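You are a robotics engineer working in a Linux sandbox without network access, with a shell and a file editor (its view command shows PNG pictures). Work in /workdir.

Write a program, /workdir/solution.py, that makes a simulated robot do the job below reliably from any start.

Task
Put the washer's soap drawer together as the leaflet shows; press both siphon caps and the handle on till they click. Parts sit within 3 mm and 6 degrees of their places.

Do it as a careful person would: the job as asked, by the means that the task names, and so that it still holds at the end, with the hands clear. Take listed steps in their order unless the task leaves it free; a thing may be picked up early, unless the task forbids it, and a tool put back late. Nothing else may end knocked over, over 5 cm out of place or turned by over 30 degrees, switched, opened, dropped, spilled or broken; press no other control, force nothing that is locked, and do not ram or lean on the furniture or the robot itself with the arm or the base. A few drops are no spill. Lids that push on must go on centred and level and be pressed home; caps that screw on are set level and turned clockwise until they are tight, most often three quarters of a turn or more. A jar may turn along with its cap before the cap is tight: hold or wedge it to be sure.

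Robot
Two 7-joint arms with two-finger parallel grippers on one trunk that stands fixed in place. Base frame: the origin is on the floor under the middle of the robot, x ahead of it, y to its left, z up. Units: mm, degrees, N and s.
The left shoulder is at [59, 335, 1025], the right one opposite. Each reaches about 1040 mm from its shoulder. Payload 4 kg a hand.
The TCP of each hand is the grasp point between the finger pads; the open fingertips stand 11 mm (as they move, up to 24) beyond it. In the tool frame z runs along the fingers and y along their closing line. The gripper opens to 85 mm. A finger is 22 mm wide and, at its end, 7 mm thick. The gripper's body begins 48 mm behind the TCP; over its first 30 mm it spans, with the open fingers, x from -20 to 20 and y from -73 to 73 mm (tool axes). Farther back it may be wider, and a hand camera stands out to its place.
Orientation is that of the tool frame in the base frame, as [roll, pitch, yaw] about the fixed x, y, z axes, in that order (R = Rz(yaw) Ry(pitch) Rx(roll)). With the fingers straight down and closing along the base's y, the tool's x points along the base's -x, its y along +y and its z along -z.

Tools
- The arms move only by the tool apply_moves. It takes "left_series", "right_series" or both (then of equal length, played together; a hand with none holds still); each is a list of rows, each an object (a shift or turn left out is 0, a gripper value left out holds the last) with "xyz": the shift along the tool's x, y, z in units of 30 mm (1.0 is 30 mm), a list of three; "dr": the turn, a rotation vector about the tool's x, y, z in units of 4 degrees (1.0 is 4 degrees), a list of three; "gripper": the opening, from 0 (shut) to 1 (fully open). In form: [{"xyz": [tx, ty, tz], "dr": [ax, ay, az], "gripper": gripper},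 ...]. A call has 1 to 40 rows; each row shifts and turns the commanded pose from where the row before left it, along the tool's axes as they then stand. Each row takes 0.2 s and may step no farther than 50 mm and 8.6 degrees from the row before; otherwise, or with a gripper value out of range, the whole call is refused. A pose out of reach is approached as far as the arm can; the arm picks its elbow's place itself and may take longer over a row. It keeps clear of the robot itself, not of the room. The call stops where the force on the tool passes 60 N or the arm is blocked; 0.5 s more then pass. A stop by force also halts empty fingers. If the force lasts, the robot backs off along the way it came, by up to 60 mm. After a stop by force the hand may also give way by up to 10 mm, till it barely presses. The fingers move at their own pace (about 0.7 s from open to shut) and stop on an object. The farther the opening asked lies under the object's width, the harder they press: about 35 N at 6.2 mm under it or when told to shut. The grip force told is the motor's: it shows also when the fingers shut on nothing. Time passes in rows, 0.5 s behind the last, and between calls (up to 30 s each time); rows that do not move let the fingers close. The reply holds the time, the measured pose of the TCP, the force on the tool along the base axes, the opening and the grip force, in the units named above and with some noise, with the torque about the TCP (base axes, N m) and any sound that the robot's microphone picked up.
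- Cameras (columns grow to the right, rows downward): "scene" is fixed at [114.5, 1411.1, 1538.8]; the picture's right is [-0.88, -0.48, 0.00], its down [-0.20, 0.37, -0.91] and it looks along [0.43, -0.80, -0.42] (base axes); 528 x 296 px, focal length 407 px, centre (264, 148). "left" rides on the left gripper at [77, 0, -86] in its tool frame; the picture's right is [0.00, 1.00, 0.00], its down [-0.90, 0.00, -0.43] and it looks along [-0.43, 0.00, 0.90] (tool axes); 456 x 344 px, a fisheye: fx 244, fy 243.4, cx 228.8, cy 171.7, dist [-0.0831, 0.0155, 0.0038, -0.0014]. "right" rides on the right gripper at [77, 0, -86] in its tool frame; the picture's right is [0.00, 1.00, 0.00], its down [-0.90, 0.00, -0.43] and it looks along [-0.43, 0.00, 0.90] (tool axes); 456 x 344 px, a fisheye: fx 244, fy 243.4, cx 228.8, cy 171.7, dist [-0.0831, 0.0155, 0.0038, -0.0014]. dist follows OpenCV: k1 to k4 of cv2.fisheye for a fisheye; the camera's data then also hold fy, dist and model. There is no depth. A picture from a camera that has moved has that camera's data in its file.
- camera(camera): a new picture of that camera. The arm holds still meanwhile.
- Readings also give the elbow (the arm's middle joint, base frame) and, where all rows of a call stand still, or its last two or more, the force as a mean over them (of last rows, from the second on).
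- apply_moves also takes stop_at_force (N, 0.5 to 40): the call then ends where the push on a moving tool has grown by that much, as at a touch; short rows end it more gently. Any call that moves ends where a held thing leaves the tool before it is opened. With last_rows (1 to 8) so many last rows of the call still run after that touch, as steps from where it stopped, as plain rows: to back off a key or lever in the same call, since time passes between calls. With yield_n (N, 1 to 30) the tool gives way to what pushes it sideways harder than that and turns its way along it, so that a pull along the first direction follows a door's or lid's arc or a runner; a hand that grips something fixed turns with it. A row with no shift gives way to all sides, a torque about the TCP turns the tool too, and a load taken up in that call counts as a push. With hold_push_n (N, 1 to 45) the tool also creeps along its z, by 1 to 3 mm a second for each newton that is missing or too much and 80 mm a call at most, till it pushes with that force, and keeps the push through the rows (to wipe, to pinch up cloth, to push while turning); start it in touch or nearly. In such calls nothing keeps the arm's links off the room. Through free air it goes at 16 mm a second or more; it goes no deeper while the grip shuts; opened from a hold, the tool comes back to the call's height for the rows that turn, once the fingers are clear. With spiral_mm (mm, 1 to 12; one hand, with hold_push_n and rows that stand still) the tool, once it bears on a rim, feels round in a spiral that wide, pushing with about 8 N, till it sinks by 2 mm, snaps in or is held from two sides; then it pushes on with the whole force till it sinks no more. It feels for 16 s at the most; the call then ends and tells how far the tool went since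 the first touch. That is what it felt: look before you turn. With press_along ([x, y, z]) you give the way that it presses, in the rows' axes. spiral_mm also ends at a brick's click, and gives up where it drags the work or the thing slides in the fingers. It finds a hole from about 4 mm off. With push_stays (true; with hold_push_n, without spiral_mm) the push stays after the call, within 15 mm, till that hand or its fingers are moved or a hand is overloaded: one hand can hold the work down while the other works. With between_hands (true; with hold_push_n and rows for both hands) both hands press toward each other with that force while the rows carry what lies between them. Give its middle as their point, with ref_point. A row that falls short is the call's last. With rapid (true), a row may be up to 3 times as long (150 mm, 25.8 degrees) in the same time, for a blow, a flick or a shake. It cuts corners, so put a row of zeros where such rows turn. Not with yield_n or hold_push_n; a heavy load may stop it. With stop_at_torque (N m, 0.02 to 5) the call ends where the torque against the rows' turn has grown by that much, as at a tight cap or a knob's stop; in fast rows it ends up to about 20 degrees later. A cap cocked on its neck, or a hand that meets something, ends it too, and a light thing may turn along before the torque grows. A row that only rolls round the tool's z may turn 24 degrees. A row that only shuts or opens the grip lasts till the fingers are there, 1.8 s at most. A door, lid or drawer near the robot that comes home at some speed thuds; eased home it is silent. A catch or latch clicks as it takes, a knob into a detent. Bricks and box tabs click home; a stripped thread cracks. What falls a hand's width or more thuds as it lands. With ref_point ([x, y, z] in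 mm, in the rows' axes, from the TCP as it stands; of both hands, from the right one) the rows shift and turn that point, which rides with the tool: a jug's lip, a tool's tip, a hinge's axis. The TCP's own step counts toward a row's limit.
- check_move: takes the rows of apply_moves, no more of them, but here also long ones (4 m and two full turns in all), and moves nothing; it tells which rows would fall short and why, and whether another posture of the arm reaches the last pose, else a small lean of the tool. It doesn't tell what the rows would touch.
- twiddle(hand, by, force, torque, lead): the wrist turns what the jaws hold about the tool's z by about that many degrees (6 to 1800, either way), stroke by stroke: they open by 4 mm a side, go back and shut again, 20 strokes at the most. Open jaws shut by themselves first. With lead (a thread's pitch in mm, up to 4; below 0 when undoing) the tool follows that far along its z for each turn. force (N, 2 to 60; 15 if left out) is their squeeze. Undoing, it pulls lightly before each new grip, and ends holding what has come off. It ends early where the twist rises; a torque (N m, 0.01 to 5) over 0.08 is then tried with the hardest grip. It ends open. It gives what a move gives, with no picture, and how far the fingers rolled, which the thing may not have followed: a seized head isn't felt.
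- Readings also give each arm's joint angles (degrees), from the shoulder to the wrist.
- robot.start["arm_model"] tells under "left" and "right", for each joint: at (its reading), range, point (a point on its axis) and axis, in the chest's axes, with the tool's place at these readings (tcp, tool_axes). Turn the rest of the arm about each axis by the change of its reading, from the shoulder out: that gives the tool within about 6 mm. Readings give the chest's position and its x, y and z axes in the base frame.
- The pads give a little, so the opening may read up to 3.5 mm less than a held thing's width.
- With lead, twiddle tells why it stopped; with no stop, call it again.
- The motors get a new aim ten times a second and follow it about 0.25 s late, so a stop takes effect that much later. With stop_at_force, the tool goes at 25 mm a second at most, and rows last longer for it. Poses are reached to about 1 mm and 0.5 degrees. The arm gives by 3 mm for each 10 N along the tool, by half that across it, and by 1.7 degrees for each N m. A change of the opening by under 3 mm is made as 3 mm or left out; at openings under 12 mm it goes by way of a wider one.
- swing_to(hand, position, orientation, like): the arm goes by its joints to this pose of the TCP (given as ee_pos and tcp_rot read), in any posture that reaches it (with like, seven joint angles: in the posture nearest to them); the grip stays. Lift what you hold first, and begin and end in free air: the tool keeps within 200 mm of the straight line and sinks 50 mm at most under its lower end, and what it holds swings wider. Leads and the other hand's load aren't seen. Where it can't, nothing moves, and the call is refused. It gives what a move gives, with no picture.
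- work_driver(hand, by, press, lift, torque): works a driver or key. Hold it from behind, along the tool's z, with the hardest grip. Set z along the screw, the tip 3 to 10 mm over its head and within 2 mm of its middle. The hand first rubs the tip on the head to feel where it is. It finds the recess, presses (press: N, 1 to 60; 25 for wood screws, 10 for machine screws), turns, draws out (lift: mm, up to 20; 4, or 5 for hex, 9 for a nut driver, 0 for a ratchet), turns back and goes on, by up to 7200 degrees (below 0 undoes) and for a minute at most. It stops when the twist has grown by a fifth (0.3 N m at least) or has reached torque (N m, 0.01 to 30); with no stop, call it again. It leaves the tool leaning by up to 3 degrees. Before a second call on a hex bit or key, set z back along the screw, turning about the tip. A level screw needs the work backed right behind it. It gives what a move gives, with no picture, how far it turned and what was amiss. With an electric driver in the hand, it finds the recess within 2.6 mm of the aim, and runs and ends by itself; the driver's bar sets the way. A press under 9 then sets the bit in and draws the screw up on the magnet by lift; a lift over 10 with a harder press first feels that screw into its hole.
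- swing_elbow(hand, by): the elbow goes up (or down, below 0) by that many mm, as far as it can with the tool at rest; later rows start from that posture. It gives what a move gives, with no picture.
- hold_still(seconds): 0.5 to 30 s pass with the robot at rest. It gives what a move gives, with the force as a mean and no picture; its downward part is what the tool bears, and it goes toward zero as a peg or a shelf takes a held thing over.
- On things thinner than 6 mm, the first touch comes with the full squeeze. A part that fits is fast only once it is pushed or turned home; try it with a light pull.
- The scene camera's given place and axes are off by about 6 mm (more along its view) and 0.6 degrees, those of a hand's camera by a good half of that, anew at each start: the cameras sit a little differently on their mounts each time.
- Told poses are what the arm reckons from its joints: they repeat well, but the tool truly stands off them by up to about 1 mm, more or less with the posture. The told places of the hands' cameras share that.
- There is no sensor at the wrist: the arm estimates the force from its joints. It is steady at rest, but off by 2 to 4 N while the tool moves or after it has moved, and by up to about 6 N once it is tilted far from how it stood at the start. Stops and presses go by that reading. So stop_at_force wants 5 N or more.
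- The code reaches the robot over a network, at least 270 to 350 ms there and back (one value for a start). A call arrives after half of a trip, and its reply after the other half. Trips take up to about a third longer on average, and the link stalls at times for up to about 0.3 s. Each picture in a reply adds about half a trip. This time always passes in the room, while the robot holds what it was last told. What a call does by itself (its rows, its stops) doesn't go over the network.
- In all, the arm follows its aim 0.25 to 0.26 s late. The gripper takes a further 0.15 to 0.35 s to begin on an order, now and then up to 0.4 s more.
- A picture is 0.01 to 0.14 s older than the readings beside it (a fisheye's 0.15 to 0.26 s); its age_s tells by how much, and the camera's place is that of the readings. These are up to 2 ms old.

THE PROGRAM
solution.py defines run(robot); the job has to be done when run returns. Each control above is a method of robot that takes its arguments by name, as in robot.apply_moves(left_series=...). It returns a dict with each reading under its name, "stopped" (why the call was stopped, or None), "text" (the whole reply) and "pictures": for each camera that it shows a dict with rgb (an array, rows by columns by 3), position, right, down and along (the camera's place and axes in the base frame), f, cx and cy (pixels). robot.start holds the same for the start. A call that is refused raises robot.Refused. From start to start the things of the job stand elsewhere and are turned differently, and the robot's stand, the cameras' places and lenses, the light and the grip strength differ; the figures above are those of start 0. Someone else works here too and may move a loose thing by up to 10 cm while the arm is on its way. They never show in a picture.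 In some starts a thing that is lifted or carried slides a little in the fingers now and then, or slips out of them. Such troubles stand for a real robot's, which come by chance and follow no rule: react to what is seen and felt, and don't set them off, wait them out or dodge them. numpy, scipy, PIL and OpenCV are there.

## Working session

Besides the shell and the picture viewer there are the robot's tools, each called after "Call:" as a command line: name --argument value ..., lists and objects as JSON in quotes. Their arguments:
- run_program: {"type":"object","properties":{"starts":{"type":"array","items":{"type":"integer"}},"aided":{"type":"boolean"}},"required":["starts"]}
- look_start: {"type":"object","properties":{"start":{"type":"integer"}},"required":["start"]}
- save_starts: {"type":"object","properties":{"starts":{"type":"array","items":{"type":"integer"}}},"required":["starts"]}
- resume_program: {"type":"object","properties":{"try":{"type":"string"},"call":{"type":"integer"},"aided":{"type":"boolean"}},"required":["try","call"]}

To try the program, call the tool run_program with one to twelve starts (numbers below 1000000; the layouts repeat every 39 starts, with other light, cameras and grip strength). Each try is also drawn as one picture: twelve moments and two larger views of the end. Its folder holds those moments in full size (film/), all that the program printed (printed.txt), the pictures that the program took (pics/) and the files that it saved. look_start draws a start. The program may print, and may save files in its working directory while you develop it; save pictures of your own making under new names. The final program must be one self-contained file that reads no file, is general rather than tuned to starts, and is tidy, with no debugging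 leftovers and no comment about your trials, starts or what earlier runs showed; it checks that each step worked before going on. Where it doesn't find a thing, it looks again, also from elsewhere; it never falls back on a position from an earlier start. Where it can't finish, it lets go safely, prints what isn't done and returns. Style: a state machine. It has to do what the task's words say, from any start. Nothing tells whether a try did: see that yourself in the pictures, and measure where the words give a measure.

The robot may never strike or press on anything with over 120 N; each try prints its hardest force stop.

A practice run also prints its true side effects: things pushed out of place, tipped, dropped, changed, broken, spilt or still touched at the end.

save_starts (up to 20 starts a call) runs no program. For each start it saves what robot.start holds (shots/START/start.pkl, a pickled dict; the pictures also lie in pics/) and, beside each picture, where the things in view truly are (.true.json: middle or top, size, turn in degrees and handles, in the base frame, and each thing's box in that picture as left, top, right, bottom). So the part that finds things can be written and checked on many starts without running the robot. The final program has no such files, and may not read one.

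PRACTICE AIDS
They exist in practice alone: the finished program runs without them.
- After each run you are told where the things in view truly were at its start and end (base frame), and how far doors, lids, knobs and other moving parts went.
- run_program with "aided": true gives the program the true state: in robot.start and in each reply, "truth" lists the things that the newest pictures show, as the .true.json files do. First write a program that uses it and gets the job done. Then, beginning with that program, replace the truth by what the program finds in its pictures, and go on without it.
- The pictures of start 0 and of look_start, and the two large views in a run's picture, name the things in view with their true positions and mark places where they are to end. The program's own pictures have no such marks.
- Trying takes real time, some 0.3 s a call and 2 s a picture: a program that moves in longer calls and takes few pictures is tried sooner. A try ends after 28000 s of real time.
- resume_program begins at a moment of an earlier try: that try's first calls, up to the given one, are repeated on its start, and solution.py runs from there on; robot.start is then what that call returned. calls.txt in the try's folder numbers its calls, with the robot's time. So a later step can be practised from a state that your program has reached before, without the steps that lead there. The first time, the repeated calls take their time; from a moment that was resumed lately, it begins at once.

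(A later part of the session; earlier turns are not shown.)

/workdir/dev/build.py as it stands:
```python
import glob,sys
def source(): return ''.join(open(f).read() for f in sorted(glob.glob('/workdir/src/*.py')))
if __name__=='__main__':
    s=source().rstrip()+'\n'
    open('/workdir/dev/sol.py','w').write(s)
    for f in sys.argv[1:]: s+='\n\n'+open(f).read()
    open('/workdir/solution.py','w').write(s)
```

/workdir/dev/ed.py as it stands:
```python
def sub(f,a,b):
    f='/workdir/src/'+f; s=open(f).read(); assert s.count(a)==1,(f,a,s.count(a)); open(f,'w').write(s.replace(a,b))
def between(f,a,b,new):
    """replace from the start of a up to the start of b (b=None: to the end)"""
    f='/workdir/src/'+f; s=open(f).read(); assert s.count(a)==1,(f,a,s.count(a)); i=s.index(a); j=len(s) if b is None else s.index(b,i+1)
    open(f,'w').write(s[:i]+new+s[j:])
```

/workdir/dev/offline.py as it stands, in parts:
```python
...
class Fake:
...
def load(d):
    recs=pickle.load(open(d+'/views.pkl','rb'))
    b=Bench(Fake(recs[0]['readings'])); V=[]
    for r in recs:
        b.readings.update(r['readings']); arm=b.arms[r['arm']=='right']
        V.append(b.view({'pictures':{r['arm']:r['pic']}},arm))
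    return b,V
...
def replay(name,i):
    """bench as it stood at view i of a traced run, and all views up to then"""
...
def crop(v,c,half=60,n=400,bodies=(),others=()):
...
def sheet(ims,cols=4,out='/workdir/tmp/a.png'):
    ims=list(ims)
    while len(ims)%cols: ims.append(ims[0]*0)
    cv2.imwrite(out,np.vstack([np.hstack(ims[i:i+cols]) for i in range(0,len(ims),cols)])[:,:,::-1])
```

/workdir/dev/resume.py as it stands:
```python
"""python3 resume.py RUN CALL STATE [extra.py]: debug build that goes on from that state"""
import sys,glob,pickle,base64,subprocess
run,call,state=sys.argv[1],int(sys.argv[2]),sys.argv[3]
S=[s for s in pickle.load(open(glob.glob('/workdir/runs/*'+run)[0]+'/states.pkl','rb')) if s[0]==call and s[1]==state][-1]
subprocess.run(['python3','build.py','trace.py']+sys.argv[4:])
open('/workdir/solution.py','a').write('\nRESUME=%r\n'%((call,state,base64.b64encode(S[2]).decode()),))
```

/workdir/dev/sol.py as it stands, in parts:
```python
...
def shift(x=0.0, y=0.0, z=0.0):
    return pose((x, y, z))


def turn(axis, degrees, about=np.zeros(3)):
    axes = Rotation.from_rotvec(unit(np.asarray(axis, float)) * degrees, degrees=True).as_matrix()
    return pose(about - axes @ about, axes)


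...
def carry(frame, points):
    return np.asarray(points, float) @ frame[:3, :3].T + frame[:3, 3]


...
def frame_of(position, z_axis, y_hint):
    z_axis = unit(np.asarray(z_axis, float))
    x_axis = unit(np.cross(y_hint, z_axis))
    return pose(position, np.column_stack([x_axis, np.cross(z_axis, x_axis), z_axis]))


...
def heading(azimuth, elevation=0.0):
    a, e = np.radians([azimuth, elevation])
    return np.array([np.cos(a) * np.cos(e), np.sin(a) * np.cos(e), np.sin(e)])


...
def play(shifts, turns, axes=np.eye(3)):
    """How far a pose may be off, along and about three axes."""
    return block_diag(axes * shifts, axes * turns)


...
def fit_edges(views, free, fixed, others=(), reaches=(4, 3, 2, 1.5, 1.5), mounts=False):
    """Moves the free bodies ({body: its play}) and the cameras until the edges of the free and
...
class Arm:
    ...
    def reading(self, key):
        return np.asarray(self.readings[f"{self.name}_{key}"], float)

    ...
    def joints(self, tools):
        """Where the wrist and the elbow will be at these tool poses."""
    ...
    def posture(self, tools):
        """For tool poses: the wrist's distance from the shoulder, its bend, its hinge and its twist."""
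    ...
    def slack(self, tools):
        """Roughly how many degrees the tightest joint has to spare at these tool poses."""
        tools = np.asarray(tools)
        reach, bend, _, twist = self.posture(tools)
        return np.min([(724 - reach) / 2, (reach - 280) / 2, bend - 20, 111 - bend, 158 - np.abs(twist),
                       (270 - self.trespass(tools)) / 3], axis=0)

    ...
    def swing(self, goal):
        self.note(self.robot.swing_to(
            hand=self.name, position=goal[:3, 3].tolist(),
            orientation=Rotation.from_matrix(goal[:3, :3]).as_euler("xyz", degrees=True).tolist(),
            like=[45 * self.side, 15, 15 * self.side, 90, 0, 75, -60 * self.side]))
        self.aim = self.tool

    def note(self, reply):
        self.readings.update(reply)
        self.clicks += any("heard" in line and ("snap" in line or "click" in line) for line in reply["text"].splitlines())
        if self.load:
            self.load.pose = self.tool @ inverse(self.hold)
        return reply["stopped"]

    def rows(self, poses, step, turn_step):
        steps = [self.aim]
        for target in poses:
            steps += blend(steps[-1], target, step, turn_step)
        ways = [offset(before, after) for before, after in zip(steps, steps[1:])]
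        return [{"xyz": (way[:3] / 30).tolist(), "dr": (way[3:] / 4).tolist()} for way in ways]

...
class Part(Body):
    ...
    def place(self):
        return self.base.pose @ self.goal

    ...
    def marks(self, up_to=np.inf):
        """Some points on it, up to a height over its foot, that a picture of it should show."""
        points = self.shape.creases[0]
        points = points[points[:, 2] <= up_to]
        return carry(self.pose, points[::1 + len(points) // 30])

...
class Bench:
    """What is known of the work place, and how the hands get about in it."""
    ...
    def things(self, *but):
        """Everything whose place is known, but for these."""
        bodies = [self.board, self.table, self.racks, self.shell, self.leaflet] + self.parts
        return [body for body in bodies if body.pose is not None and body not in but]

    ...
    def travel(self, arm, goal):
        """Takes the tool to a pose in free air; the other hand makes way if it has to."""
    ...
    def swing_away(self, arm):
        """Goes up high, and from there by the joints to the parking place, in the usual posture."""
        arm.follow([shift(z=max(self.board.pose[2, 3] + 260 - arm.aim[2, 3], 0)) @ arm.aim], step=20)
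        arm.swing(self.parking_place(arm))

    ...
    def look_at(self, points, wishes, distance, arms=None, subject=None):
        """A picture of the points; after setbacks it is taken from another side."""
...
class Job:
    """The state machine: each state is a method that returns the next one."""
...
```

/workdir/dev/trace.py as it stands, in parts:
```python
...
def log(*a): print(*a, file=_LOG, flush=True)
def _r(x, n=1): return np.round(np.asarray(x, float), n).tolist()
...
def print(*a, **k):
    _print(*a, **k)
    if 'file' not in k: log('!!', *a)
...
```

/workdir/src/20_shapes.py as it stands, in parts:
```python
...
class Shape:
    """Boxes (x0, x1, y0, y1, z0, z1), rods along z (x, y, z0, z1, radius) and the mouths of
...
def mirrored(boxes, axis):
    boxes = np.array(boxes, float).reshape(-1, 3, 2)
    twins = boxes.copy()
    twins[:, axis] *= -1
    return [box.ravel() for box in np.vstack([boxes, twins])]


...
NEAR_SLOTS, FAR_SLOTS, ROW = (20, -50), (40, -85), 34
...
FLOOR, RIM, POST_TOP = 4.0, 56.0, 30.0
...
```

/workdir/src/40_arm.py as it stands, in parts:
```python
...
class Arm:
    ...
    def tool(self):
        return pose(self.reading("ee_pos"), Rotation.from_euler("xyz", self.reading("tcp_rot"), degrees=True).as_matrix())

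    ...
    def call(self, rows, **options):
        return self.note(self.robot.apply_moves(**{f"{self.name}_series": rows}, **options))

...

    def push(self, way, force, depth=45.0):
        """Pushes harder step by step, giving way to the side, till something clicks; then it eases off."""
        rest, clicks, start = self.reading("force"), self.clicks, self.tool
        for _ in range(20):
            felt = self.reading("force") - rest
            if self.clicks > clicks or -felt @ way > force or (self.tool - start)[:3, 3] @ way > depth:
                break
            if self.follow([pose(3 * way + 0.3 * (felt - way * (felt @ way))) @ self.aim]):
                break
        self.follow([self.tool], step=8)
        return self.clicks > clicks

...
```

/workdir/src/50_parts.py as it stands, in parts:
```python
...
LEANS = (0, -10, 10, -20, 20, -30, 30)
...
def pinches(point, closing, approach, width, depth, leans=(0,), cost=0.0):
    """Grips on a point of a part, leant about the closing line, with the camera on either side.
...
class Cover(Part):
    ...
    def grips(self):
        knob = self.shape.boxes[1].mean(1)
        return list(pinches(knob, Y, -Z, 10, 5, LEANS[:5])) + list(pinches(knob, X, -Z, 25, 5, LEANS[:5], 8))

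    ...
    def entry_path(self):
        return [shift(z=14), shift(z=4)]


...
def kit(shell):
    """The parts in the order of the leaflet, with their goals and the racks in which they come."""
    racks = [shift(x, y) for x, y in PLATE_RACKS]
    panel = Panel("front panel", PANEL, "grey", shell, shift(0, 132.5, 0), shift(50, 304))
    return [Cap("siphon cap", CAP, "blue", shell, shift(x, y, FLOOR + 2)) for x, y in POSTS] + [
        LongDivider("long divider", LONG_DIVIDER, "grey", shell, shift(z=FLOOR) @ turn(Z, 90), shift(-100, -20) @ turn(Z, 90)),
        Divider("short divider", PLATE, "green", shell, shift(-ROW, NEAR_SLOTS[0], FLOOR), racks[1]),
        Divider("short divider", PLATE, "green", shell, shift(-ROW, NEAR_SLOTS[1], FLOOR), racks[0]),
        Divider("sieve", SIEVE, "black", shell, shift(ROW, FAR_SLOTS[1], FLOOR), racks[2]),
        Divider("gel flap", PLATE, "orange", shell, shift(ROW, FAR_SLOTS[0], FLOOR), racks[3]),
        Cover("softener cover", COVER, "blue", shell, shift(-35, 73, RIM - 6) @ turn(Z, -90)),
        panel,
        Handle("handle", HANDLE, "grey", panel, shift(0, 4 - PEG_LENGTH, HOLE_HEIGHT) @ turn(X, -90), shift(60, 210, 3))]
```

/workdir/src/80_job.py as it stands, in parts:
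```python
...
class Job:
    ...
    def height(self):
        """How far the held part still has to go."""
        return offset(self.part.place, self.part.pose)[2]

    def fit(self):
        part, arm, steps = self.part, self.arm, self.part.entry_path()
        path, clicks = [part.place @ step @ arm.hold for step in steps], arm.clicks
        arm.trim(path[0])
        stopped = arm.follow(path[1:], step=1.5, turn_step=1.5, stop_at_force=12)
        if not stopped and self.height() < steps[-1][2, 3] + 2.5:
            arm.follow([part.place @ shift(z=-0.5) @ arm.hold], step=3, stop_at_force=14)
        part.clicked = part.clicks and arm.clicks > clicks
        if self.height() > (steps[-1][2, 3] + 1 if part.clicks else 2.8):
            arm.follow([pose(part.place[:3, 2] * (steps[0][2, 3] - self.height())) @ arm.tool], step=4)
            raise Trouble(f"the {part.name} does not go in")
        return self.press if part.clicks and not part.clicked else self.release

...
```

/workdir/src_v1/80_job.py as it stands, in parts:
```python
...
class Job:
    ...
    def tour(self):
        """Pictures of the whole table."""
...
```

```bash
cd /workdir/dev; cat > e.py <<'E'
from ed import *
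between('20_shapes.py','COVER = ','PANEL = ','''COVER = Shape([(-47, 47, -35, 35, 6, 9), (-29.5, -3, -5.5, 5.5, 9, 26)] + mirrored([(42.5, 45.5, -30.5, 30.5, 0, 6)], 0)
              + mirrored([(-45.5, 45.5, 27.5, 30.5, 0, 6)], 1), holes=[((22, 0, 9), Z, 16), ((22, 0, 6), -Z, 16)])
''')
sub('50_parts.py','''list(pinches(knob, Y, -Z, 10, 5, LEANS[:5])) + list(pinches(knob, X, -Z, 25, 5, LEANS[:5], 8))''','''list(pinches(knob, Y, -Z, 12, 5, LEANS[:5])) + list(pinches(knob, X, -Z, 27, 5, LEANS[:5], 8))''')
sub('50_parts.py','''        return [shift(z=14), shift(z=4)]''','''        """Down past the tab of the divider, then up to it."""
        return [shift(-3, 0, 18), shift(-3, 0, 9.5), shift(z=8.5), shift(z=4)]''')
sub('50_parts.py','shift(-35, 73, RIM - 6)','shift(-ROW, 69.5, RIM - 6)')
E
python3 e.py; python3 resume.py 015_start8 319 aim
```

```text
(no output)
```

Call:
resume_program --try "015_start8" --call 319 --aided true

```text
start 8: the program ran to its end; ended at 1192 s after 109 calls; force stops 0; side effects: none; picture: runs/017_start8/film.png
truly, at the start (base frame, mm): long divider middle [528.0, 30.0, 785.0], turned -90.0 degrees; short divider middle [713.0, -160.0, 784.0], turned -90.0 degrees; gel flap middle [713.0, -240.0, 784.0], turned -90.0 degrees; sieve middle [613.0, -160.0, 784.0], turned -90.0 degrees; short divider middle [613.0, -240.0, 784.0], turned -90.0 degrees; softener cover middle [555.0, 223.0, 763.0], turned 4.0 degrees; front panel middle [678.0, 350.0, 790.0], turned 180.0 degrees; siphon cap middle [591.0, -281.0, 761.0], turned 134.0 degrees; siphon cap middle [649.0, -210.0, 761.0], turned 18.0 degrees; drawer handle middle [588.0, 299.0, 758.0], turned -13.0 degrees; soap drawer job board middle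 [628.0, 50.0, 752.0], turned -90.0 degrees; soap drawer shell middle [683.0, 34.0, 778.0], turned -90.0 degrees
truly, at the end (base frame, mm): long divider middle [683.0, 29.0, 789.0], turned -90.0 degrees; short divider middle [650.0, 49.0, 788.0], turned -90.0 degrees; gel flap middle [718.0, 68.0, 788.0], turned 90.0 degrees; sieve middle [718.0, -57.0, 788.0], turned -91.0 degrees; short divider middle [649.0, -21.0, 788.0], turned -90.0 degrees; softener cover middle [650.0, 99.0, 813.0], turned -90.0 degrees; front panel middle [684.0, 158.0, 790.0], turned 180.0 degrees; siphon cap middle [650.0, 14.0, 775.0], turned -127.0 degrees; siphon cap middle [650.0, 79.0, 775.0], turned -91.0 degrees; drawer handle middle [684.0, 176.0, 795.0], turned 180.0 degrees
fit: the handle does not go in
fit: the handle does not go in
The drawer is put together.
```

```bash
cd /workdir/dev; sed 's/head pan, tilt: \[[^]]*\]\( | \)\?//; s/\.0\([],]\)/\1/g; s/the force on the tool changed by as much as was asked.*/FORCE/' ../runs/017_start8/log.txt | grep -v "^== \(choose_part\|size_up\|done\|let_go\|recover\|choose_grip\|take\|set_down\|release\)" | cut -c1-200
```

```text
== aim [softener cover] t=902 cpu=1 views=0 call=319
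  gauge softener cover 0.86 moved [-0.8, -0.2, -0.3, 0.4, 0.3, -0.2] to place [-3.9, -0, 24.6, 0.4, 0.1, 0.1] shell [0.3, 0.3, 0, 0, -0, -0.1] [-0.4, -0.4, -0.4] [0, 1]
== fit [softener cover] t=916 cpu=4 views=2 call=323
   call l 3  F [-1, 0, 0] open 11.9 29.9 [-3, 0.7, 18.8, 0.3, 0.1, 0.1] 
   call l 3  F [-1, 0, 1] open 11.9 29.6 [-3.5, 0.1, 18, -0.1, -0.2, 0.1] 
   call l 14 {'stop_at_force': 12} F [0, 0, 0] open 11.9 29.6 [-0.3, -0.1, 4.5, -0.1, -0.2, 0.1] 
   call l 4 {'stop_at_force': 14} F [1, -0, 2] open 11.9 30.1 [-0.1, 0.3, 0.8, -0.1, -0.1, 0.1] 
== check [softener cover] t=934 cpu=4 views=2 call=331
  gauge softener cover 0.81 moved [-0.6, -0.6, -0.1, 0.3, 0.9, 0.4] to place [-1, -0.5, -0.3, 0.3, 0.9, 0.4] shell [-0, -0.4, 0.1, 0.1, -0, 0] [0, -0.3, -1] [2, 3]
== find [front panel] t=934 cpu=5 views=4 call=333
  spot front panel True [50.2, 300.6, 40.9] [-0, 0.01, -1] [0.94] [0.1, 1, 0.4] [4]
  plan left final w 8 tilts [10, 10] slack [26, 32] room [8, 4.5] to [58, 111, -0]
== reach [front panel] t=949 cpu=8 views=5 call=336
  reach [0.96] [-0.2, -0.2, 0, 0.4, 0.2, -0.3] [0, 0.5, 0.4]
   call l 7 {'stop_at_force': 10} F [0, 1, 0] open 18.4 0.1  
   call l 3  F [0, 1, 0] open 7.9 30.3  
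   call l 7 {'stop_at_force': 20} F [1, 1, -0] open 7.9 29.7  
== aim [front panel] t=966 cpu=8 views=6 call=343
  gauge front panel 0.68 moved [-0.4, 0.6, -0.9, 0.3, -0, -0.3] to place [2.3, 3.3, 70.9, 0.1, 4.3, -0.9] shell [-0.5, 0.3, 0.1, -0, 0, 0.4] [-0.8, 1.2, -0.1] [6, 7]
== fit [front panel] t=977 cpu=11 views=8 call=347
   call l 3  F [-1, 0, -0] open 7.9 29.5 [1.9, 2.7, 66, -0.4, 3.9, -0.1] 
   call l 3  F [-1, 1, -0] open 7.9 29.7 [2.6, 2.2, 65.3, 0, 4.3, -0] 
   call l 29 {'stop_at_force': 12} F [-1, 1, 1] open 7.9 30.1 [-0, 0, 41.5, 0.2, 0.3, 0.3] 
   call l 17 {'stop_at_force': 14} F [0, 0, 3] open 7.9 30.2 [-0.2, 0.2, 0.4, 0.2, 0.2, 0.3] 
== check [front panel] t=1000 cpu=11 views=8 call=355
  gauge front panel 0.95 moved [-0.1, 0.1, 1.4, 0.5, 0.3, 0.3] to place [-0.1, 0.2, 1.4, 0.6, 0.2, 0.3] shell [0, -0, 0, -0, 0, 0] [-0.9, 0.7, 0.7] [8, 9]
== find [handle] t=1000 cpu=12 views=10 call=357
  spot handle True [-39.5, 250.2, 7.9] [0.01, -1, 0.01] [0.63] [0.3, 1.6, -0.6] [10, 11]
  plan left shift w 12 tilts [0, 0] slack [26, 22] room [8, 8] to [-41, 200, 8]
== reach [handle] t=1018 cpu=16 views=12 call=362
  reach [0.61] [-0.1, -0.1, 0.2, -0.1, -0, -0] [0.2, 1.4, -0.6]
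   call l 7 {'stop_at_force': 10} F [1, 0, 0] open 22.3 0.1  
   call l 3  F [1, 0, 1] open 14.0 29.8  
   call l 7 {'stop_at_force': 20} F [-1, 0, -0] open 14.0 29.8  
   call l 3  F [1, 0, 1] open 14.0 29.7  
   call l 9 {'stop_at_force': 7} F [2, 0, 2] open 14.0 29.8  
== find [handle] t=1053 cpu=17 views=13 call=377
  spot handle True [-58.2, 200.6, 7.9] [0, -1, 0] [0.64] [0.6, 1, -0.6] [13, 14]
  plan left final w 12 tilts [0, 0] slack [23, 36] room [8, 2] to [56, 108, 47]
== reach [handle] t=1062 cpu=20 views=15 call=381
  reach [0.65] [0.7, -0, 0.2, -0.5, 0.1, -0.1] [0.4, 0.3, -0.5]
   call l 7 {'stop_at_force': 10} F [-1, 1, 1] open 22.0 0.1  
   call l 3  F [-0, 1, 1] open 14.0 29.8  
   call l 7 {'stop_at_force': 20} F [0, 2, 1] open 14.0 29.6  
== aim [handle] t=1088 cpu=21 views=16 call=390
  gauge handle 0.68 moved [-1.2, 0.7, 0.4, 0.1, -0.5, 1.2] to place [-0.5, -0.6, 18.1, 0.4, -0.3, 1.5] shell [-0.3, 1.1, 0.5, 0, 0, -0.1] [-1.3, 0.1, -1.5] [16, 17]
== fit [handle] t=1102 cpu=24 views=18 call=394
   call l 3  F [0, 2, 1] open 14.0 29.8 [0.7, -0.6, 11.6, -0, -0.3, 0.1] 
   call l 3  F [1, 1, 1] open 14.0 29.4 [0.5, 0.8, 11.5, -0.1, 0.2, 0.1] 
   call l 7 {'stop_at_force': 12} F [2, 3, 0] open 14.0 29.5 [0.8, 0.4, 6.2, 0.1, 0, 0.1] 
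   call l 4 {'stop_at_force': 14} F [2, 8, 2] open 14.0 29.6 [0.7, 0.4, 6.1, 0.3, -0, -0.1] 
   short left [6.4, 0.4] goal [685, 187, 819] [0.02, -0, -1] model [645, 65, -19] q [3, 58, -24, 58, 23, 66, -25] elbow [417, 319, 1248]
!! fit: the handle does not go in
== aim [handle] t=1112 cpu=24 views=18 call=399
  gauge handle 0.7 moved [0.2, -0.2, -0, 0.1, -0.1, 0.3] to place [0.5, 0.4, 18.6, -0.2, -0.5, 0.1] shell [-0.1, 0.2, 0.2, 0, -0, -0] [-1.2, 0.3, -0.8] [18, 19]
== fit [handle] t=1128 cpu=30 views=20 call=404
   call l 3  F [0, 2, 0] open 14.0 29.7 [0.5, 0.3, 12.6, -0.2, -0.1, 0.2] 
   call l 7 {'stop_at_force': 12} F [-0, 5, 0] open 14.0 30.2 [0.5, 0.4, 6.8, 0, -0.3, 0.2] 
   call l 4 {'stop_at_force': 14} F [-1, 10, 1] open 14.0 29.3 [0.5, 0.5, 6.5, 0.5, -0.5, -0] 
   short left [6.8, 0.7] goal [685, 186, 819] [0.03, -0, -1] model [643, 64, -18] q [3, 58, -24, 59, 23, 66, -25] elbow [416, 319, 1249]
!! fit: the handle does not go in
== aim [handle] t=1141 cpu=30 views=20 call=408
  gauge handle 0.69 moved [-0.1, 0.1, -0, 0.3, -0.1, 0.2] to place [-0.4, 0.7, 17.7, 0.1, 0.1, 0.3] shell [-0.1, 0.1, 0.1, 0, -0, -0] [-0.8, -0.8, -1.1] [20, 21]
== fit [handle] t=1158 cpu=33 views=22 call=413
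   call l 3  F [2, 1, 0] open 14.0 30.0 [0, 0.5, 11.8, -0.3, 0.1, 0.1] 
   call l 7 {'stop_at_force': 12} F [-0, 0, -1] open 14.0 29.9 [-0.4, 0.5, 4.5, -0.2, 0.2, 0.3] 
   call l 4 {'stop_at_force': 14} F [-1, 2, -0] open 14.0 29.9 [-0.3, 0.3, 1.6, -0.1, 0.2, 0.4] 
== press [handle] t=1166 cpu=33 views=22 call=416
   call l 3  F [-2, 5, -1] open 14.0 29.9 [-0.4, 0.4, 0.9, 0.2, -0.1, 0.4] 
   call l 3  F [-4, 8, 0] open 14.0 30.2 [-0.2, 0.6, 0.7, 0.4, -0.1, 0.5] 
   call l 3  F [-4, 10, 1] open 14.0 30.2 [-0.8, 0.6, -0.3, 0.4, -0.4, 0.6] heard: snap
== check [handle] t=1180 cpu=33 views=22 call=424
  gauge handle 0.74 moved [-1.2, 0.4, 1.3, 0.3, 0.2, -0.5] to place [-0.5, 0.9, 0, 1, 0.3, -0.5] shell [0.2, -1.3, -0, -0, 0, 0.2] [-0.4, 0.4, -0.2] [22, 23]
== finish [handle] t=1180 cpu=33 views=24 call=426
!! The drawer is put together.
```

View /workdir/runs/017_start8/film.png

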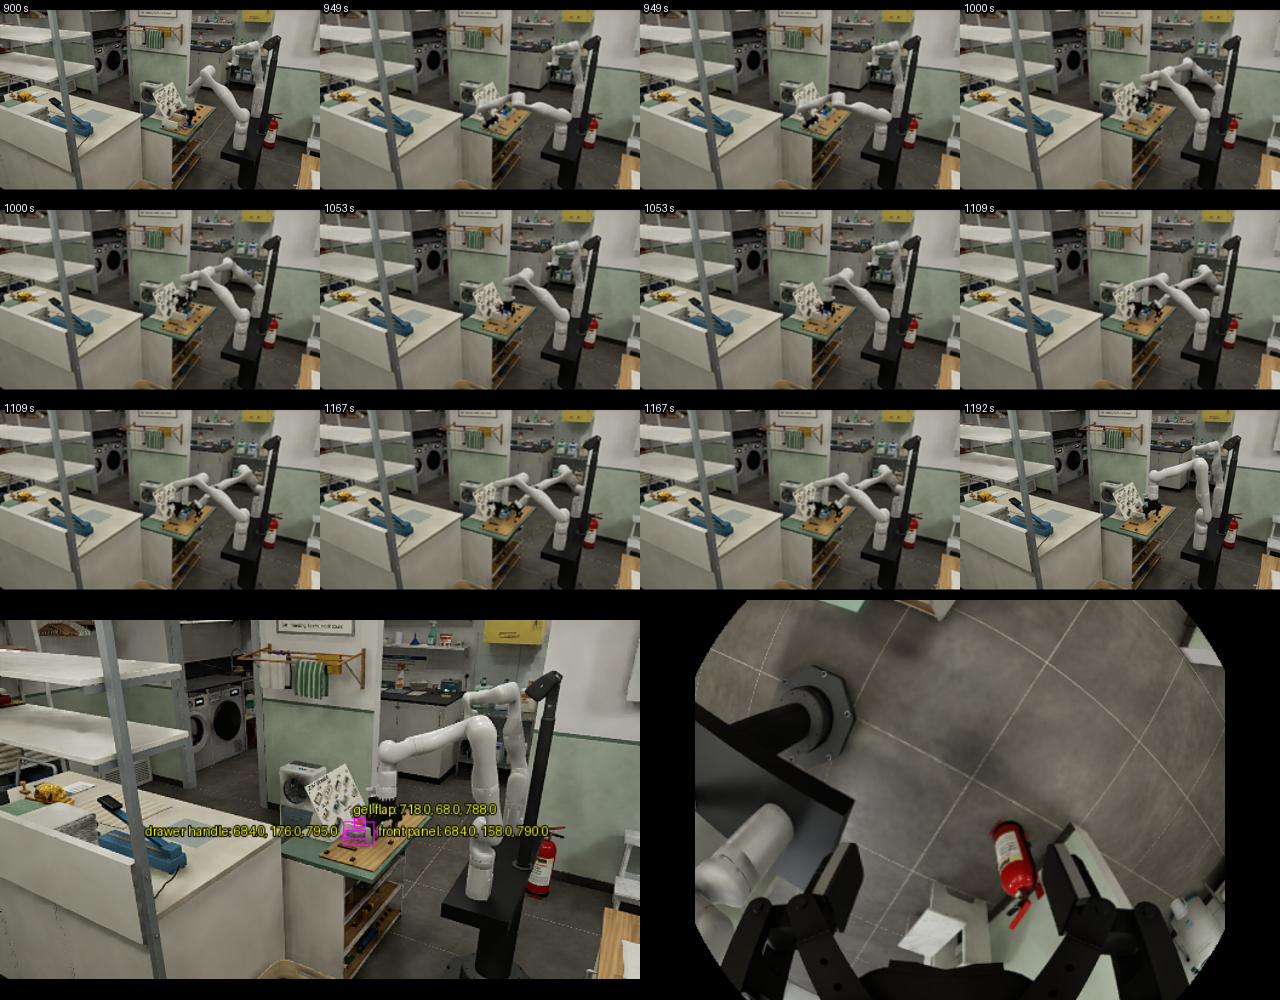

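```bash
cd /workdir/dev; export OMP_NUM_THREADS=1 OPENBLAS_NUM_THREADS=1; cat > t1.py <<'E'
from offline import *
ims=[]
for i,j in ((10,11),(11,11),(13,14),(14,14),(16,17),(17,17),(20,21),(22,23)):
    b,V=replay('017_start8',j); h=b.parts[9]; W=V[j-1:j+1]
    if j==23: h.pose=h.place
    fit_edges(W,{h:play(3,3),**({b.parts[8]:play(1,1)} if j>15 else {})},[],b.things(h,b.parts[8]),reaches=(8,6,5,4,3,2,2))
    ims.append(crop(V[i],h.middle,60,400,[h]+([b.parts[8]] if j>15 else [])))
sheet(ims,4)
E
python3 t1.py
```

```text
(no output)
```

View /workdir/tmp/a.png

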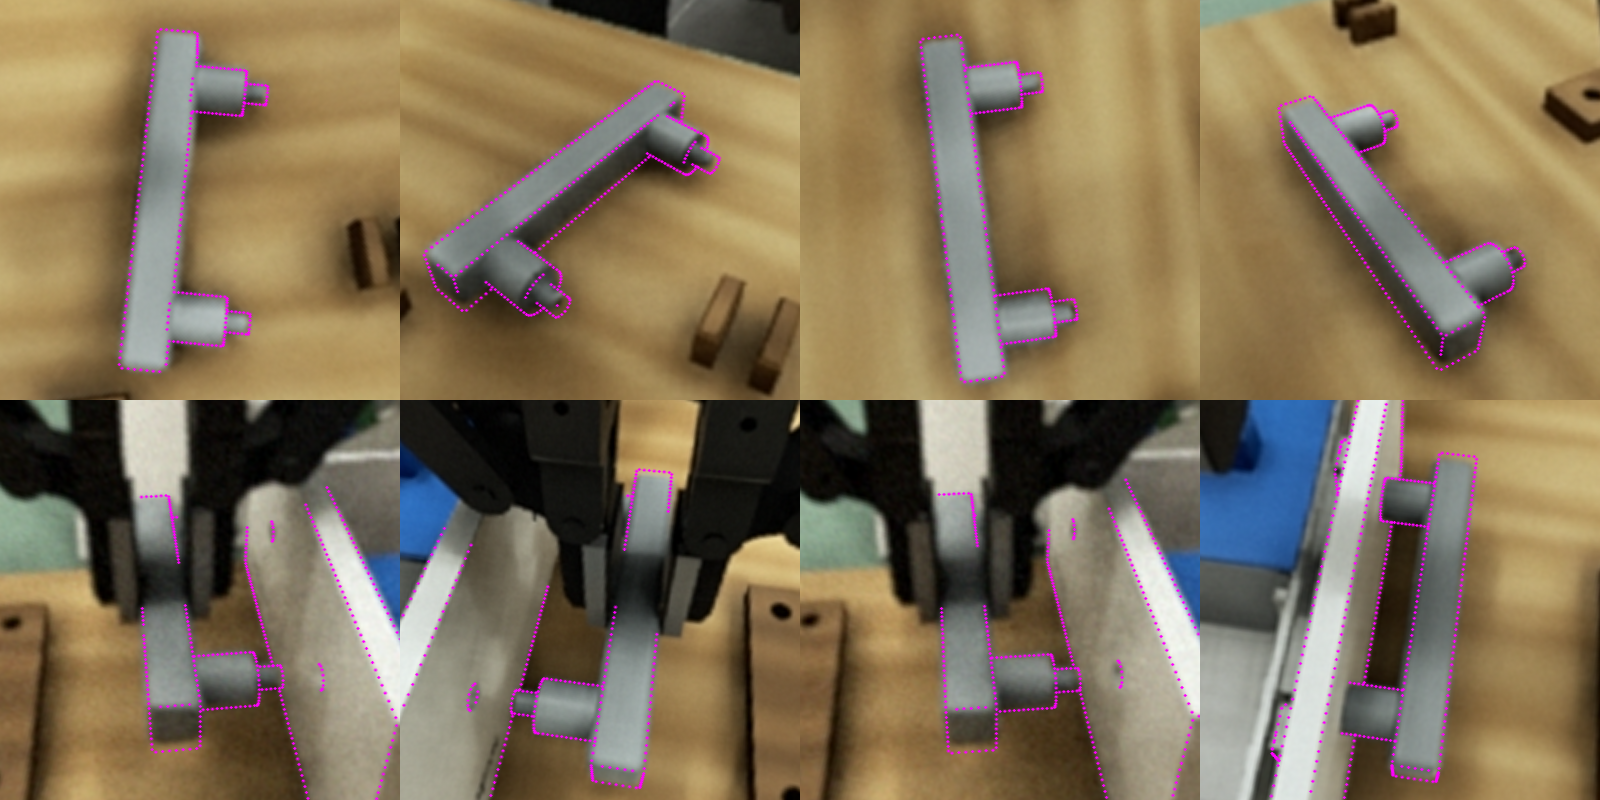

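```bash
cd /workdir/dev; cat > e.py <<'E'
from ed import *
sub('40_arm.py','''    def push(self, way''','''    def feel_round(self, way):
        """Feels in a small spiral for the hole, pushing lightly along a way."""
        self.call([{}] * 3, hold_push_n=10, spiral_mm=4, press_along=(way @ self.tool[:3, :3]).tolist())
        self.aim = self.tool

    def push(self, way''')
sub('80_job.py','''        part.clicked = part.clicks and arm.clicks > clicks
''','''        if part.clicks and self.height() > steps[-1][2, 3] + 1:
            arm.feel_round(-part.place[:3, 2])
        part.clicked = part.clicks and arm.clicks > clicks
''')
E
python3 e.py; cat > x_t.py <<'E'
def TWEAK(job):
    b = job.bench; panel, h = b.parts[8:]
    pts = carry(panel.pose, [(x, 4, z) for x in (-40, 0, 40) for z in (30, 60)])
    for wish in (heading(90, 25), heading(130, 30), heading(60, 35), heading(90, 50)):
        try: b.look_at(pts, [wish], 150, subject=panel)
        except Trouble as t: print(t)
    fit = job.fit; n = [0]
    def fit2():
        if not n[0]: job.arm.hold = shift(1.6, 1.0, 0) @ job.arm.hold
        n[0] += 1
        return fit()
    job.fit = fit2
    def finish():
        for wish in (heading(90, 25), heading(130, 30), heading(60, 35), heading(90, 60), heading(180, 30), heading(180, 60), Z):
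            try: b.look_at(h.marks(), [wish], 150, subject=h)
            except Trouble as t: print(t)
        b.tour()
    job.finish = finish
E
python3 resume.py 017_start8 357 find x_t.py
```

```text
(no output)
```

Call:
resume_program --try "017_start8" --call 357 --aided true

```text
start 8: the program crashed; ended at 1034 s after 9 calls; force stops 0; side effects: none; picture: runs/018_start8/film.png
truly, at the start (base frame, mm): long divider middle [528.0, 30.0, 785.0], turned -90.0 degrees; short divider middle [713.0, -160.0, 784.0], turned -90.0 degrees; gel flap middle [713.0, -240.0, 784.0], turned -90.0 degrees; sieve middle [613.0, -160.0, 784.0], turned -90.0 degrees; short divider middle [613.0, -240.0, 784.0], turned -90.0 degrees; softener cover middle [555.0, 223.0, 763.0], turned 4.0 degrees; front panel middle [678.0, 350.0, 790.0], turned 180.0 degrees; siphon cap middle [591.0, -281.0, 761.0], turned 134.0 degrees; siphon cap middle [649.0, -210.0, 761.0], turned 18.0 degrees; drawer handle middle [588.0, 299.0, 758.0], turned -13.0 degrees; soap drawer job board middle [628.0, 50.0, 752.0], turned -90.0 degrees; soap drawer shell middle [683.0, 34.0, 778.0], turned -90.0 degrees
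truly, at the end (base frame, mm): long divider middle [683.0, 29.0, 789.0], turned -90.0 degrees; short divider middle [650.0, 49.0, 788.0], turned -90.0 degrees; gel flap middle [718.0, 68.0, 788.0], turned 90.0 degrees; sieve middle [718.0, -56.0, 788.0], turned -91.0 degrees; short divider middle [650.0, -21.0, 788.0], turned -90.0 degrees; softener cover middle [650.0, 100.0, 813.0], turned -90.0 degrees; front panel middle [685.0, 157.0, 790.0], turned -180.0 degrees; drawer handle middle [588.0, 299.0, 758.0], turned -13.0 degrees; soap drawer shell middle [684.0, 33.0, 778.0], turned -90.0 degrees; soap drawer job board middle [628.0, 50.0, 752.0], turned -90.0 degrees; soap drawer leaflet middle [882.0, 29.0, 873.0], turned -89.0 degrees; yellow thread cone middle [678.0, 260.0, 514.0], turned -90.0 degrees
Traceback (most recent call last):
  File "solution.py", line 2103, in run
    job.find_board = getattr(job, RESUME[1]); job.run()
                                              ~~~~~~~^^
  File "solution.py", line 1731, in run
    state = state()
  File "solution.py", line 2008, in g
    c = before(self, *a, **k) if before else None
        ~~~~~~^^^^^^^^^^^^^^^
  File "solution.py", line 2050, in before
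    _STATES.append((_CALLS[0], name, _freeze(job)))
                                     ~~~~~~~^^^^^
  File "solution.py", line 2030, in _freeze
    P(f).dump([{k: v for k, v in vars(o).items() if k not in ('robot', 'readings', 'shape', 'views', 'goal', 'rack', 'base', 'name', 'colour', 'parts', 'arms')} for o in objs])
    ~~~~~~~~~^^^^^^^^^^^^^^^^^^^^^^^^^^^^^^^^^^^^^^^^^^^^^^^^^^^^^^^^^^^^^^^^^^^^^^^^^^^^^^^^^^^^^^^^^^^^^^^^^^^^^^^^^^^^^^^^^^^^^^^^^^^^^^^^^^^^^^^^^^^^^^^^^^^^^^^^^^^^^^^^^^^
AttributeError: Can't get local object 'TWEAK.<locals>.fit2'
```

```bash
cd /workdir/dev; sed -i 's/fit = job.fit; n/fit = Job.fit; n/; s/def fit2():/def fit2(job):/; s/return fit()/return fit(job)/; s/job.fit = fit2/Job.fit = fit2/; s/def finish():/def finish(job):/; s/job.finish = finish/Job.finish = finish/' x_t.py; python3 resume.py 017_start8 357 find x_t.py
```

```text
(no output)
```

Call:
resume_program --try "017_start8" --call 357 --aided true

```text
start 8: the program ran to its end; ended at 2537 s after 444 calls; force stops 0; side effects: none; picture: runs/019_start8/film.png
truly, at the start (base frame, mm): long divider middle [528.0, 30.0, 785.0], turned -90.0 degrees; short divider middle [713.0, -160.0, 784.0], turned -90.0 degrees; gel flap middle [713.0, -240.0, 784.0], turned -90.0 degrees; sieve middle [613.0, -160.0, 784.0], turned -90.0 degrees; short divider middle [613.0, -240.0, 784.0], turned -90.0 degrees; softener cover middle [555.0, 223.0, 763.0], turned 4.0 degrees; front panel middle [678.0, 350.0, 790.0], turned 180.0 degrees; siphon cap middle [591.0, -281.0, 761.0], turned 134.0 degrees; siphon cap middle [649.0, -210.0, 761.0], turned 18.0 degrees; drawer handle middle [588.0, 299.0, 758.0], turned -13.0 degrees; soap drawer job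 board middle [628.0, 50.0, 752.0], turned -90.0 degrees; soap drawer shell middle [683.0, 34.0, 778.0], turned -90.0 degrees
truly, at the end (base frame, mm): long divider middle [683.0, 28.0, 789.0], turned -90.0 degrees; short divider middle [649.0, 48.0, 788.0], turned -90.0 degrees; gel flap middle [717.0, 68.0, 788.0], turned 90.0 degrees; sieve middle [718.0, -57.0, 788.0], turned -90.0 degrees; short divider middle [649.0, -21.0, 788.0], turned -90.0 degrees; softener cover middle [649.0, 98.0, 813.0], turned -90.0 degrees; front panel middle [683.0, 158.0, 790.0], turned 180.0 degrees; siphon cap middle [649.0, 14.0, 775.0], turned -127.0 degrees; siphon cap middle [649.0, 79.0, 775.0], turned -91.0 degrees; drawer handle middle [683.0, 176.0, 795.0], turned 180.0 degrees; soap drawer shell middle [683.0, 33.0, 778.0], turned -90.0 degrees; soap drawer job board middle [628.0, 50.0, 752.0], turned -90.0 degrees; soap drawer leaflet middle [882.0, 29.0, 873.0], turned -89.0 degrees
finish: the left hand did not get to its place (out of reach)
finish: the left hand did not get to its place (out of reach)
finish: the left hand did not get to its place (out of reach)
the left hand did not get to its place (out of reach)
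finish: the left hand did not get to its place (out of reach)
finish: the left hand did not get to its place (out of reach)
finish: the left hand did not get to its place (out of reach)
finish: the left hand did not get to its place (out of reach)
finish: the left hand did not get to its place (out of reach)
finish: the left hand did not get to its place (out of reach)
finish: the left hand did not get to its place (out of reach)
The drawer is put together.
```

```bash
cd /workdir/dev; sed 's/head pan, tilt: \[[^]]*\]\( | \)\?//; s/\.0\([],]\)/\1/g; s/the force on the tool changed by as much as was asked.*/FORCE/' ../runs/019_start8/log.txt | grep -v "^== \(choose_part\|size_up\|done\|let_go\|recover\|choose_grip\|take\|set_down\|release\)" | sed -n '/== aim/,$p' | cut -c1-330 | head -30
```

```text
== aim [handle] t=1111 cpu=10 views=10 call=396
  gauge handle 0.69 moved [-1.2, -0.1, 0.3, -0.6, -0.6, 1] to place [-1.1, -0.3, 18.2, -0.1, -0.5, 1.3] shell [-0.1, 1.1, 0.6, 0, 0, -0.1] [-0.9, -0.8, -1] [10, 11]
== fit [handle] t=1124 cpu=13 views=12 call=400
   call l 3  F [0, 0, 0] open 14.0 30.1 [0.3, 0.5, 11.8, -0, -0, 0.1] 
   call l 7 {'stop_at_force': 12} F [2, 3, 0] open 14.0 30.5 [0.9, 1.3, 6.3, 0.1, -0.1, -0] 
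   call l 4 {'stop_at_force': 14} F [-0, 10, 2] open 14.0 29.8 [0.9, 1.3, 6.3, 0.6, -0.2, 0.1] 
   short left [6.7, 0.6] goal [687, 186, 818] [0.02, 0.01, -1] model [649, 66, -19] q [2, 60, -28, 56, 28, 69, -28] elbow [423, 325, 1237]
   call l 3 {'hold_push_n': 10, 'spiral_mm': 4, 'press_along': [0.007889398117592098, 0.9997534292694356, -0.020756638970354298]} F [2, 3, 2] open 14.0 29.9 [-4.6, 0.2, -1.1, -0.6, -0.4, -0] stopped in row 3 (left hand): it sank and bears again, or is held from two sides; the commanded pose is now the measured one
== check [handle] t=1149 cpu=13 views=12 call=408
  gauge handle 0.73 moved [-1.3, 0.7, 1.4, 1.3, 0.3, -0] to place [0, 1.3, -0.1, 2, -0.1, -0] shell [0.5, -0.1, 0, 0, 0, 0.1] [-0.6, 0.2, 0] [12, 13]
   call l 16  F [1, 1, 1] open 85.0 0.1  left hand out of reach, approached as far as the arm can: row 12 (row 12: joint 1 at its end (1 is at the shoulder); short by 29.0 mm and 2.0 degrees)
   short left [29.4, 2.5] goal [574, 40, 961] [-0, -0, -1] model [643, 79, -65] q [175, -64, 92, 66, 65, 98, -95] elbow [435, 349, 1215]
!! finish: the left hand did not get to its place (out of reach)
   call l 16  F [0, 1, 1] open 85.0 0.1  left hand out of reach, approached as far as the arm can: row 12 (row 12: joint 1 at its end (1 is at the shoulder); short by 14.0 mm and 1.0 degrees)
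   short left [13.7, 1.3] goal [568, 54, 961] [-0, -0, -1] model [631, 77, -49] q [175, -62, 95, 67, 62, 96, -79] elbow [428, 347, 1228]
   call l 3  F [-0, 1, 2] open 85.0 0.1  left hand out of reach, approached as far as the arm can: row 1 (row 1: joint 1 at its end (1 is at the shoulder); short by 13.0 mm and 1.0 degrees)
   short left [13.6, 1.3] goal [568, 54, 961] [-0, -0, -1] model [631, 77, -49] q [175, -63, 94, 67, 64, 97, -79] elbow [431, 348, 1223]
!! finish: the left hand did not get to its place (out of reach)
   call l 16  F [-2, -0, 1] open 85.0 0.0  left hand out of reach, approached as far as the arm can: row 11 (row 11: joint 1 at its end (1 is at the shoulder); short by 7.0 mm and 1.0 degrees)
   short left [45, 3.7] goal [584, 27, 961] [-0, -0, -1] model [656, 81, -80] q [175, -65, 90, 64, 68, 99, -110] elbow [440, 349, 1206]
!! finish: the left hand did not get to its place (out of reach)
   call l 16  F [-1, 0, 0] open 85.0 0.0  left hand out of reach, approached as far as the arm can: row 1 (row 1: joint 2, 7 at its end (1 is at the shoulder); short by 1.0 mm and 5.0 degrees)
   short left [31.4, 70.5] goal [663, 220, 838] [0.72, -0.41, -0.56] model [383, 39, -60] q [156, -126, 25, 111, 128, 102, -175] elbow [375, 465, 780]
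!! the left hand did not get to its place (out of reach)
   call l 40  F [-0, 0, 0] open 85.0 0.0  left hand out of reach, approached as far as the arm can: row 22 (row 22: joint 1 at its end (1 is at the shoulder); short by 2.0 mm and 5.0 degrees)
   short left [28.6, 136.4] goal [668, 19, 918] [0.18, 0.1, -0.98] model [683, 77, 142] q [175, -67, 95, 71, 80, 83, -22] elbow [444, 350, 1197]
!! finish: the left hand did not get to its place (out of reach)
   call l 24  F [0, 0, 1] open 85.0 0.1  left hand out of reach, approached as far as the arm can: row 20 (row 20: joint 1 at its end (1 is at the shoulder); short by 4.0 mm and 6.0 degrees)
   short left [4.3, 5.7] goal [637, 36, 909] [0.41, 0, -0.91] model [567, 44, 35] q [175, -70, 90, 82, 92, 87, 7] elbow [452, 351, 1176]
   call l 3  F [-0, 0, 1] open 85.0 0.0  left hand out of reach, approached as far as the arm can: row 1 (row 1: joint 1 at its end (1 is at the shoulder); short by 4.0 mm and 3.0 degrees)
```

```bash
cd /workdir/dev; export OMP_NUM_THREADS=1 OPENBLAS_NUM_THREADS=1; cat > t1.py <<'E'
from offline import *
recs=pickle.load(open('/workdir/runs/019_start8/views.pkl','rb'))
b=Bench(Fake(recs[0]['readings']))
for i,r in enumerate(recs[:32]):
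    b.readings.update(r['readings']); a=b.arms[r['arm']=='right']
    if a.name=='left': print(i,a.tool[:3,3].round(),a.tool[:3,2].round(2),a.reading('joint angles').round(),a.reading('elbow').round(),a.joints(a.tool)[1].round(),a.joints(a.tool)[0].round(),[int(x) for k,x in enumerate(a.posture(a.tool)) if k!=2])
# statistics over all runs
Q=[]
for d in sorted(glob.glob('/workdir/runs/01[2-7]*')):
    for r in pickle.load(open(d+'/views.pkl','rb')):
        b.readings.update(r['readings']); a=b.arms[r['arm']=='right']
        Q.append(np.r_[a.reading('joint angles')*[a.side,1,a.side,1,a.side,1,a.side],a.posture(a.tool)[0]])
print(len(Q)); print(np.percentile(Q,[0,1,5,50,95,99,100],axis=0).round())
E
python3 t1.py
```

```text
0 [685. 219. 867.] [ 0.   -0.72 -0.7 ] [-22.  63. -29.  60. -21.  68. -74.] [ 403.  477. 1219.] [ 412.  423. 1237.] [ 684.  441. 1082.] [636, 72, -65]
1 [663. 217. 866.] [ 0.36 -0.62 -0.7 ] [ -26.   49.  -27.   94.  -47.   32. -101.] [ 340.  471. 1305.] [ 348.  419. 1319.] [ 553.  409. 1081.] [502, 38, -91]
2 [644. 252. 826.] [-0.29 -0.51 -0.81] [-19.  73. -43.  43.   9.  89.  10.] [ 436.  467. 1154.] [ 442.  398. 1187.] [ 736.  409. 1076.] [682, 90, 22]
3 [685. 148. 887.] [-0.   -0.58 -0.81] [-11.  57. -27.  60. -15.  64. -88.] [ 404.  406. 1255.] [ 401.  360. 1269.] [ 685.  329. 1138.] [636, 66, -79]
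4 [566. 273. 830.] [ 0.1   0.18 -0.98] [  4.  40. -14.  95.  29.  47. -65.] [ 329.  316. 1348.] [ 327.  311. 1348.] [ 536.  218. 1133.] [502, 46, -65]
5 [603. 303. 835.] [-0.35 -0.2  -0.91] [-13.  62. -25.  52.   9.  89. -36.] [ 421.  416. 1224.] [ 421.  377. 1235.] [ 712.  366. 1117.] [660, 88, -29]
6 [586. 289. 816.] [-0.02 -0.   -1.  ] [-14.  49. -32.  85.  28.  55. -13.] [ 363.  410. 1306.] [ 355.  348. 1324.] [ 591.  290. 1125.] [543, 51, 0]
7 [552. 279. 830.] [ 0.1  -0.18 -0.98] [-32.  49. -53. 100.  40.  45.  40.] [ 321.  504. 1306.] [ 310.  377. 1361.] [ 522.  334. 1133.] [475, 36, 75]
8 [556. 234. 836.] [ 0.2   0.35 -0.91] [ -1.  48. -43.  97.  63.  66.  49.] [ 369.  340. 1310.] [ 321.  254. 1345.] [ 495.  124. 1118.] [493, 51, 62]
9 [557. 251. 820.] [ 0.01  0.01 -1.  ] [   4.   41.   -9.   93.    9.   47. -106.] [ 335.  318. 1343.] [ 337.  326. 1341.] [ 554.  248. 1129.] [513, 47, -110]
11 [684. 205. 819.] [-0.01  0.01 -1.  ] [  0.  60. -29.  56.  27.  70. -26.] [ 423.  336. 1238.] [ 410.  287. 1252.] [ 686.  202. 1128.] [649, 67, -17]
12 [682. 186. 875.] [ 0.02  0.   -1.  ] [  2.  56. -29.  54.  25.  74. -26.] [ 406.  324. 1264.] [ 392.  281. 1277.] [ 677.  186. 1184.] [655, 71, -18]
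14 [685. 203. 853.] [ 0.   -0.72 -0.7 ] [-22.  64. -33.  61. -18.  64. -76.] [ 408.  478. 1209.] [ 417.  415. 1232.] [ 684.  425. 1068.] [633, 69, -65]
15 [689. 219. 844.] [ 0.36 -0.62 -0.69] [ -23.   53.  -24.   89.  -48.   33. -130.] [ 364.  467. 1282.] [ 371.  421. 1294.] [ 579.  412. 1059.] [526, 39, -122]
16 [660. 217. 839.] [ 0.   -0.72 -0.7 ] [-32.  70. -54.  68.   4.  59. -12.] [ 388.  549. 1171.] [ 408.  427. 1242.] [ 659.  439. 1054.] [609, 66, 14]
17 [685. 239. 816.] [ 0.   -0.72 -0.69] [-35.  85. -77.  59.  33.  68.  81.] [ 395.  580. 1071.] [ 425.  438. 1206.] [ 684.  462. 1030.] [637, 70, 118]
18 [652. 240. 860.] [ 0.83  0.   -0.56] [ -30.   82.  -81.  124.  -36.  -86. -162.] [ 414.  548. 1090.] [ 342.  304. 1335.] [ 396.  239. 1032.] [350, 47, -43]
19 [718. 199. 881.] [ 0.41  0.   -0.91] [158. -68.  99.  82.  88.  72. 104.] [ 425.  464. 1187.] [ 346.  298. 1331.] [ 592.  199. 1163.] [567, 36, 132]
20 [685. 228. 836.] [ 0.   -0.41 -0.91] [150. -80.  93.  64.  60.  79.  59.] [ 423.  529. 1101.] [ 406.  375. 1261.] [ 685.  355. 1118.] [632, 63, 98]
26 [638. 336. 956.] [-0.   -0.21 -0.98] [142. -66.  90.  65.  58.  94.  60.] [ 370.  554. 1201.] [ 335.  395. 1337.] [ 639.  400. 1258.] [627, 75, 93]
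27 [624. 435. 928.] [ 0.1  -0.18 -0.98] [133. -51. 120.  75.  34.  70. -84.] [ 291.  556. 1294.] [ 306.  442. 1349.] [ 592.  491. 1230.] [592, 64, -60]
28 [685. 203. 853.] [-0.   -0.72 -0.69] [ 144.  -90.   84.   63.   51.   75. -113.] [ 407.  568. 1033.] [ 417.  415. 1231.] [ 686.  426. 1068.] [634, 70, -64]
29 [705. 216. 881.] [ 0.41 -0.72 -0.56] [ 130.  -80.  100.   91.   45.   31. -167.] [ 338.  637. 1102.] [ 370.  436. 1290.] [ 577.  438. 1054.] [529, 46, -82]
30 [661. 216. 840.] [ 0.   -0.72 -0.7 ] [140. -94.  79.  70.  58.  76. -43.] [390. 589. 999.] [ 408.  426. 1242.] [ 660.  438. 1055.] [610, 67, 14]
31 [692. 239. 817.] [-0.   -0.72 -0.7 ] [ 145. -101.   66.   59.   70.   87.   82.] [406. 557. 949.] [ 428.  435. 1200.] [ 693.  460. 1033.] [646, 71, 132]Traceback (most recent call last):
  File "/workdir/dev/t1.py", line 10, in <module>
    for r in pickle.load(open(d+'/views.pkl','rb')):
                         ~~~~^^^^^^^^^^^^^^^^^^^^^
FileNotFoundError: [Errno 2] No such file or directory: '/workdir/runs/013_start23/views.pkl'
```

```bash
cd /workdir/dev; cat > x_t.py <<'E'
def TWEAK(job):
    b = job.bench; R = b.robot; a = b.arms[0]
    def show(tag): log(tag, _r(a.tool[:3, 3], 0), _r(a.reading('joint angles'), 0), _r(a.reading('elbow'), 0), _r(a.joints(a.tool)[1], 0), b.readings['time_s'])
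    show('start')
    r = R.check_move(left_series=a.rows([shift(z=50) @ a.aim], 30, 8)); log({k: v for k, v in r.items() if k != 'pictures'})
    r = R.check_move(left_series=a.rows([shift(400, 0, 50) @ a.aim], 50, 8)); log({k: v for k, v in r.items() if k != 'pictures'})
    r = R.check_move(left_series=[{'dr': [0, 0, 10]}] * 9); log(r['text'])
    r = R.check_move(left_series=[{'dr': [0, 0, -10]}] * 9); log(r['text'])
    for goal in [frame_of((685, 239, 870), (0, -.72, -.69), X) @ turn(Z, t) for t in (0, 90, -90, 180)]:
        if a.slack([goal])[0] > 0:
            try: b.travel(a, goal)
            except Trouble as t: log(t)
            show('went')
    a.note(R.swing_elbow(hand='left', by=200)); show('elbow'); log(b.readings['text'][-300:])
    b.swing_away(a); show('swung')
    b.travel(a, shift(600, 200, 930) @ turn(Z, 150) @ turn(Y, 180)); show('went')
    a.swing(shift(470, 520, 1030) @ turn(Z, 150) @ turn(Y, 180)); show('swung')
    b.travel(a, shift(600, 200, 930) @ turn(Z, 150) @ turn(Y, 180)); show('went')
    a.note(R.swing_elbow(hand='left', by=200)); show('elbow')
    Job.find = lambda job: None
E
python3 resume.py 017_start8 357 find x_t.py
```

```text
(no output)
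```

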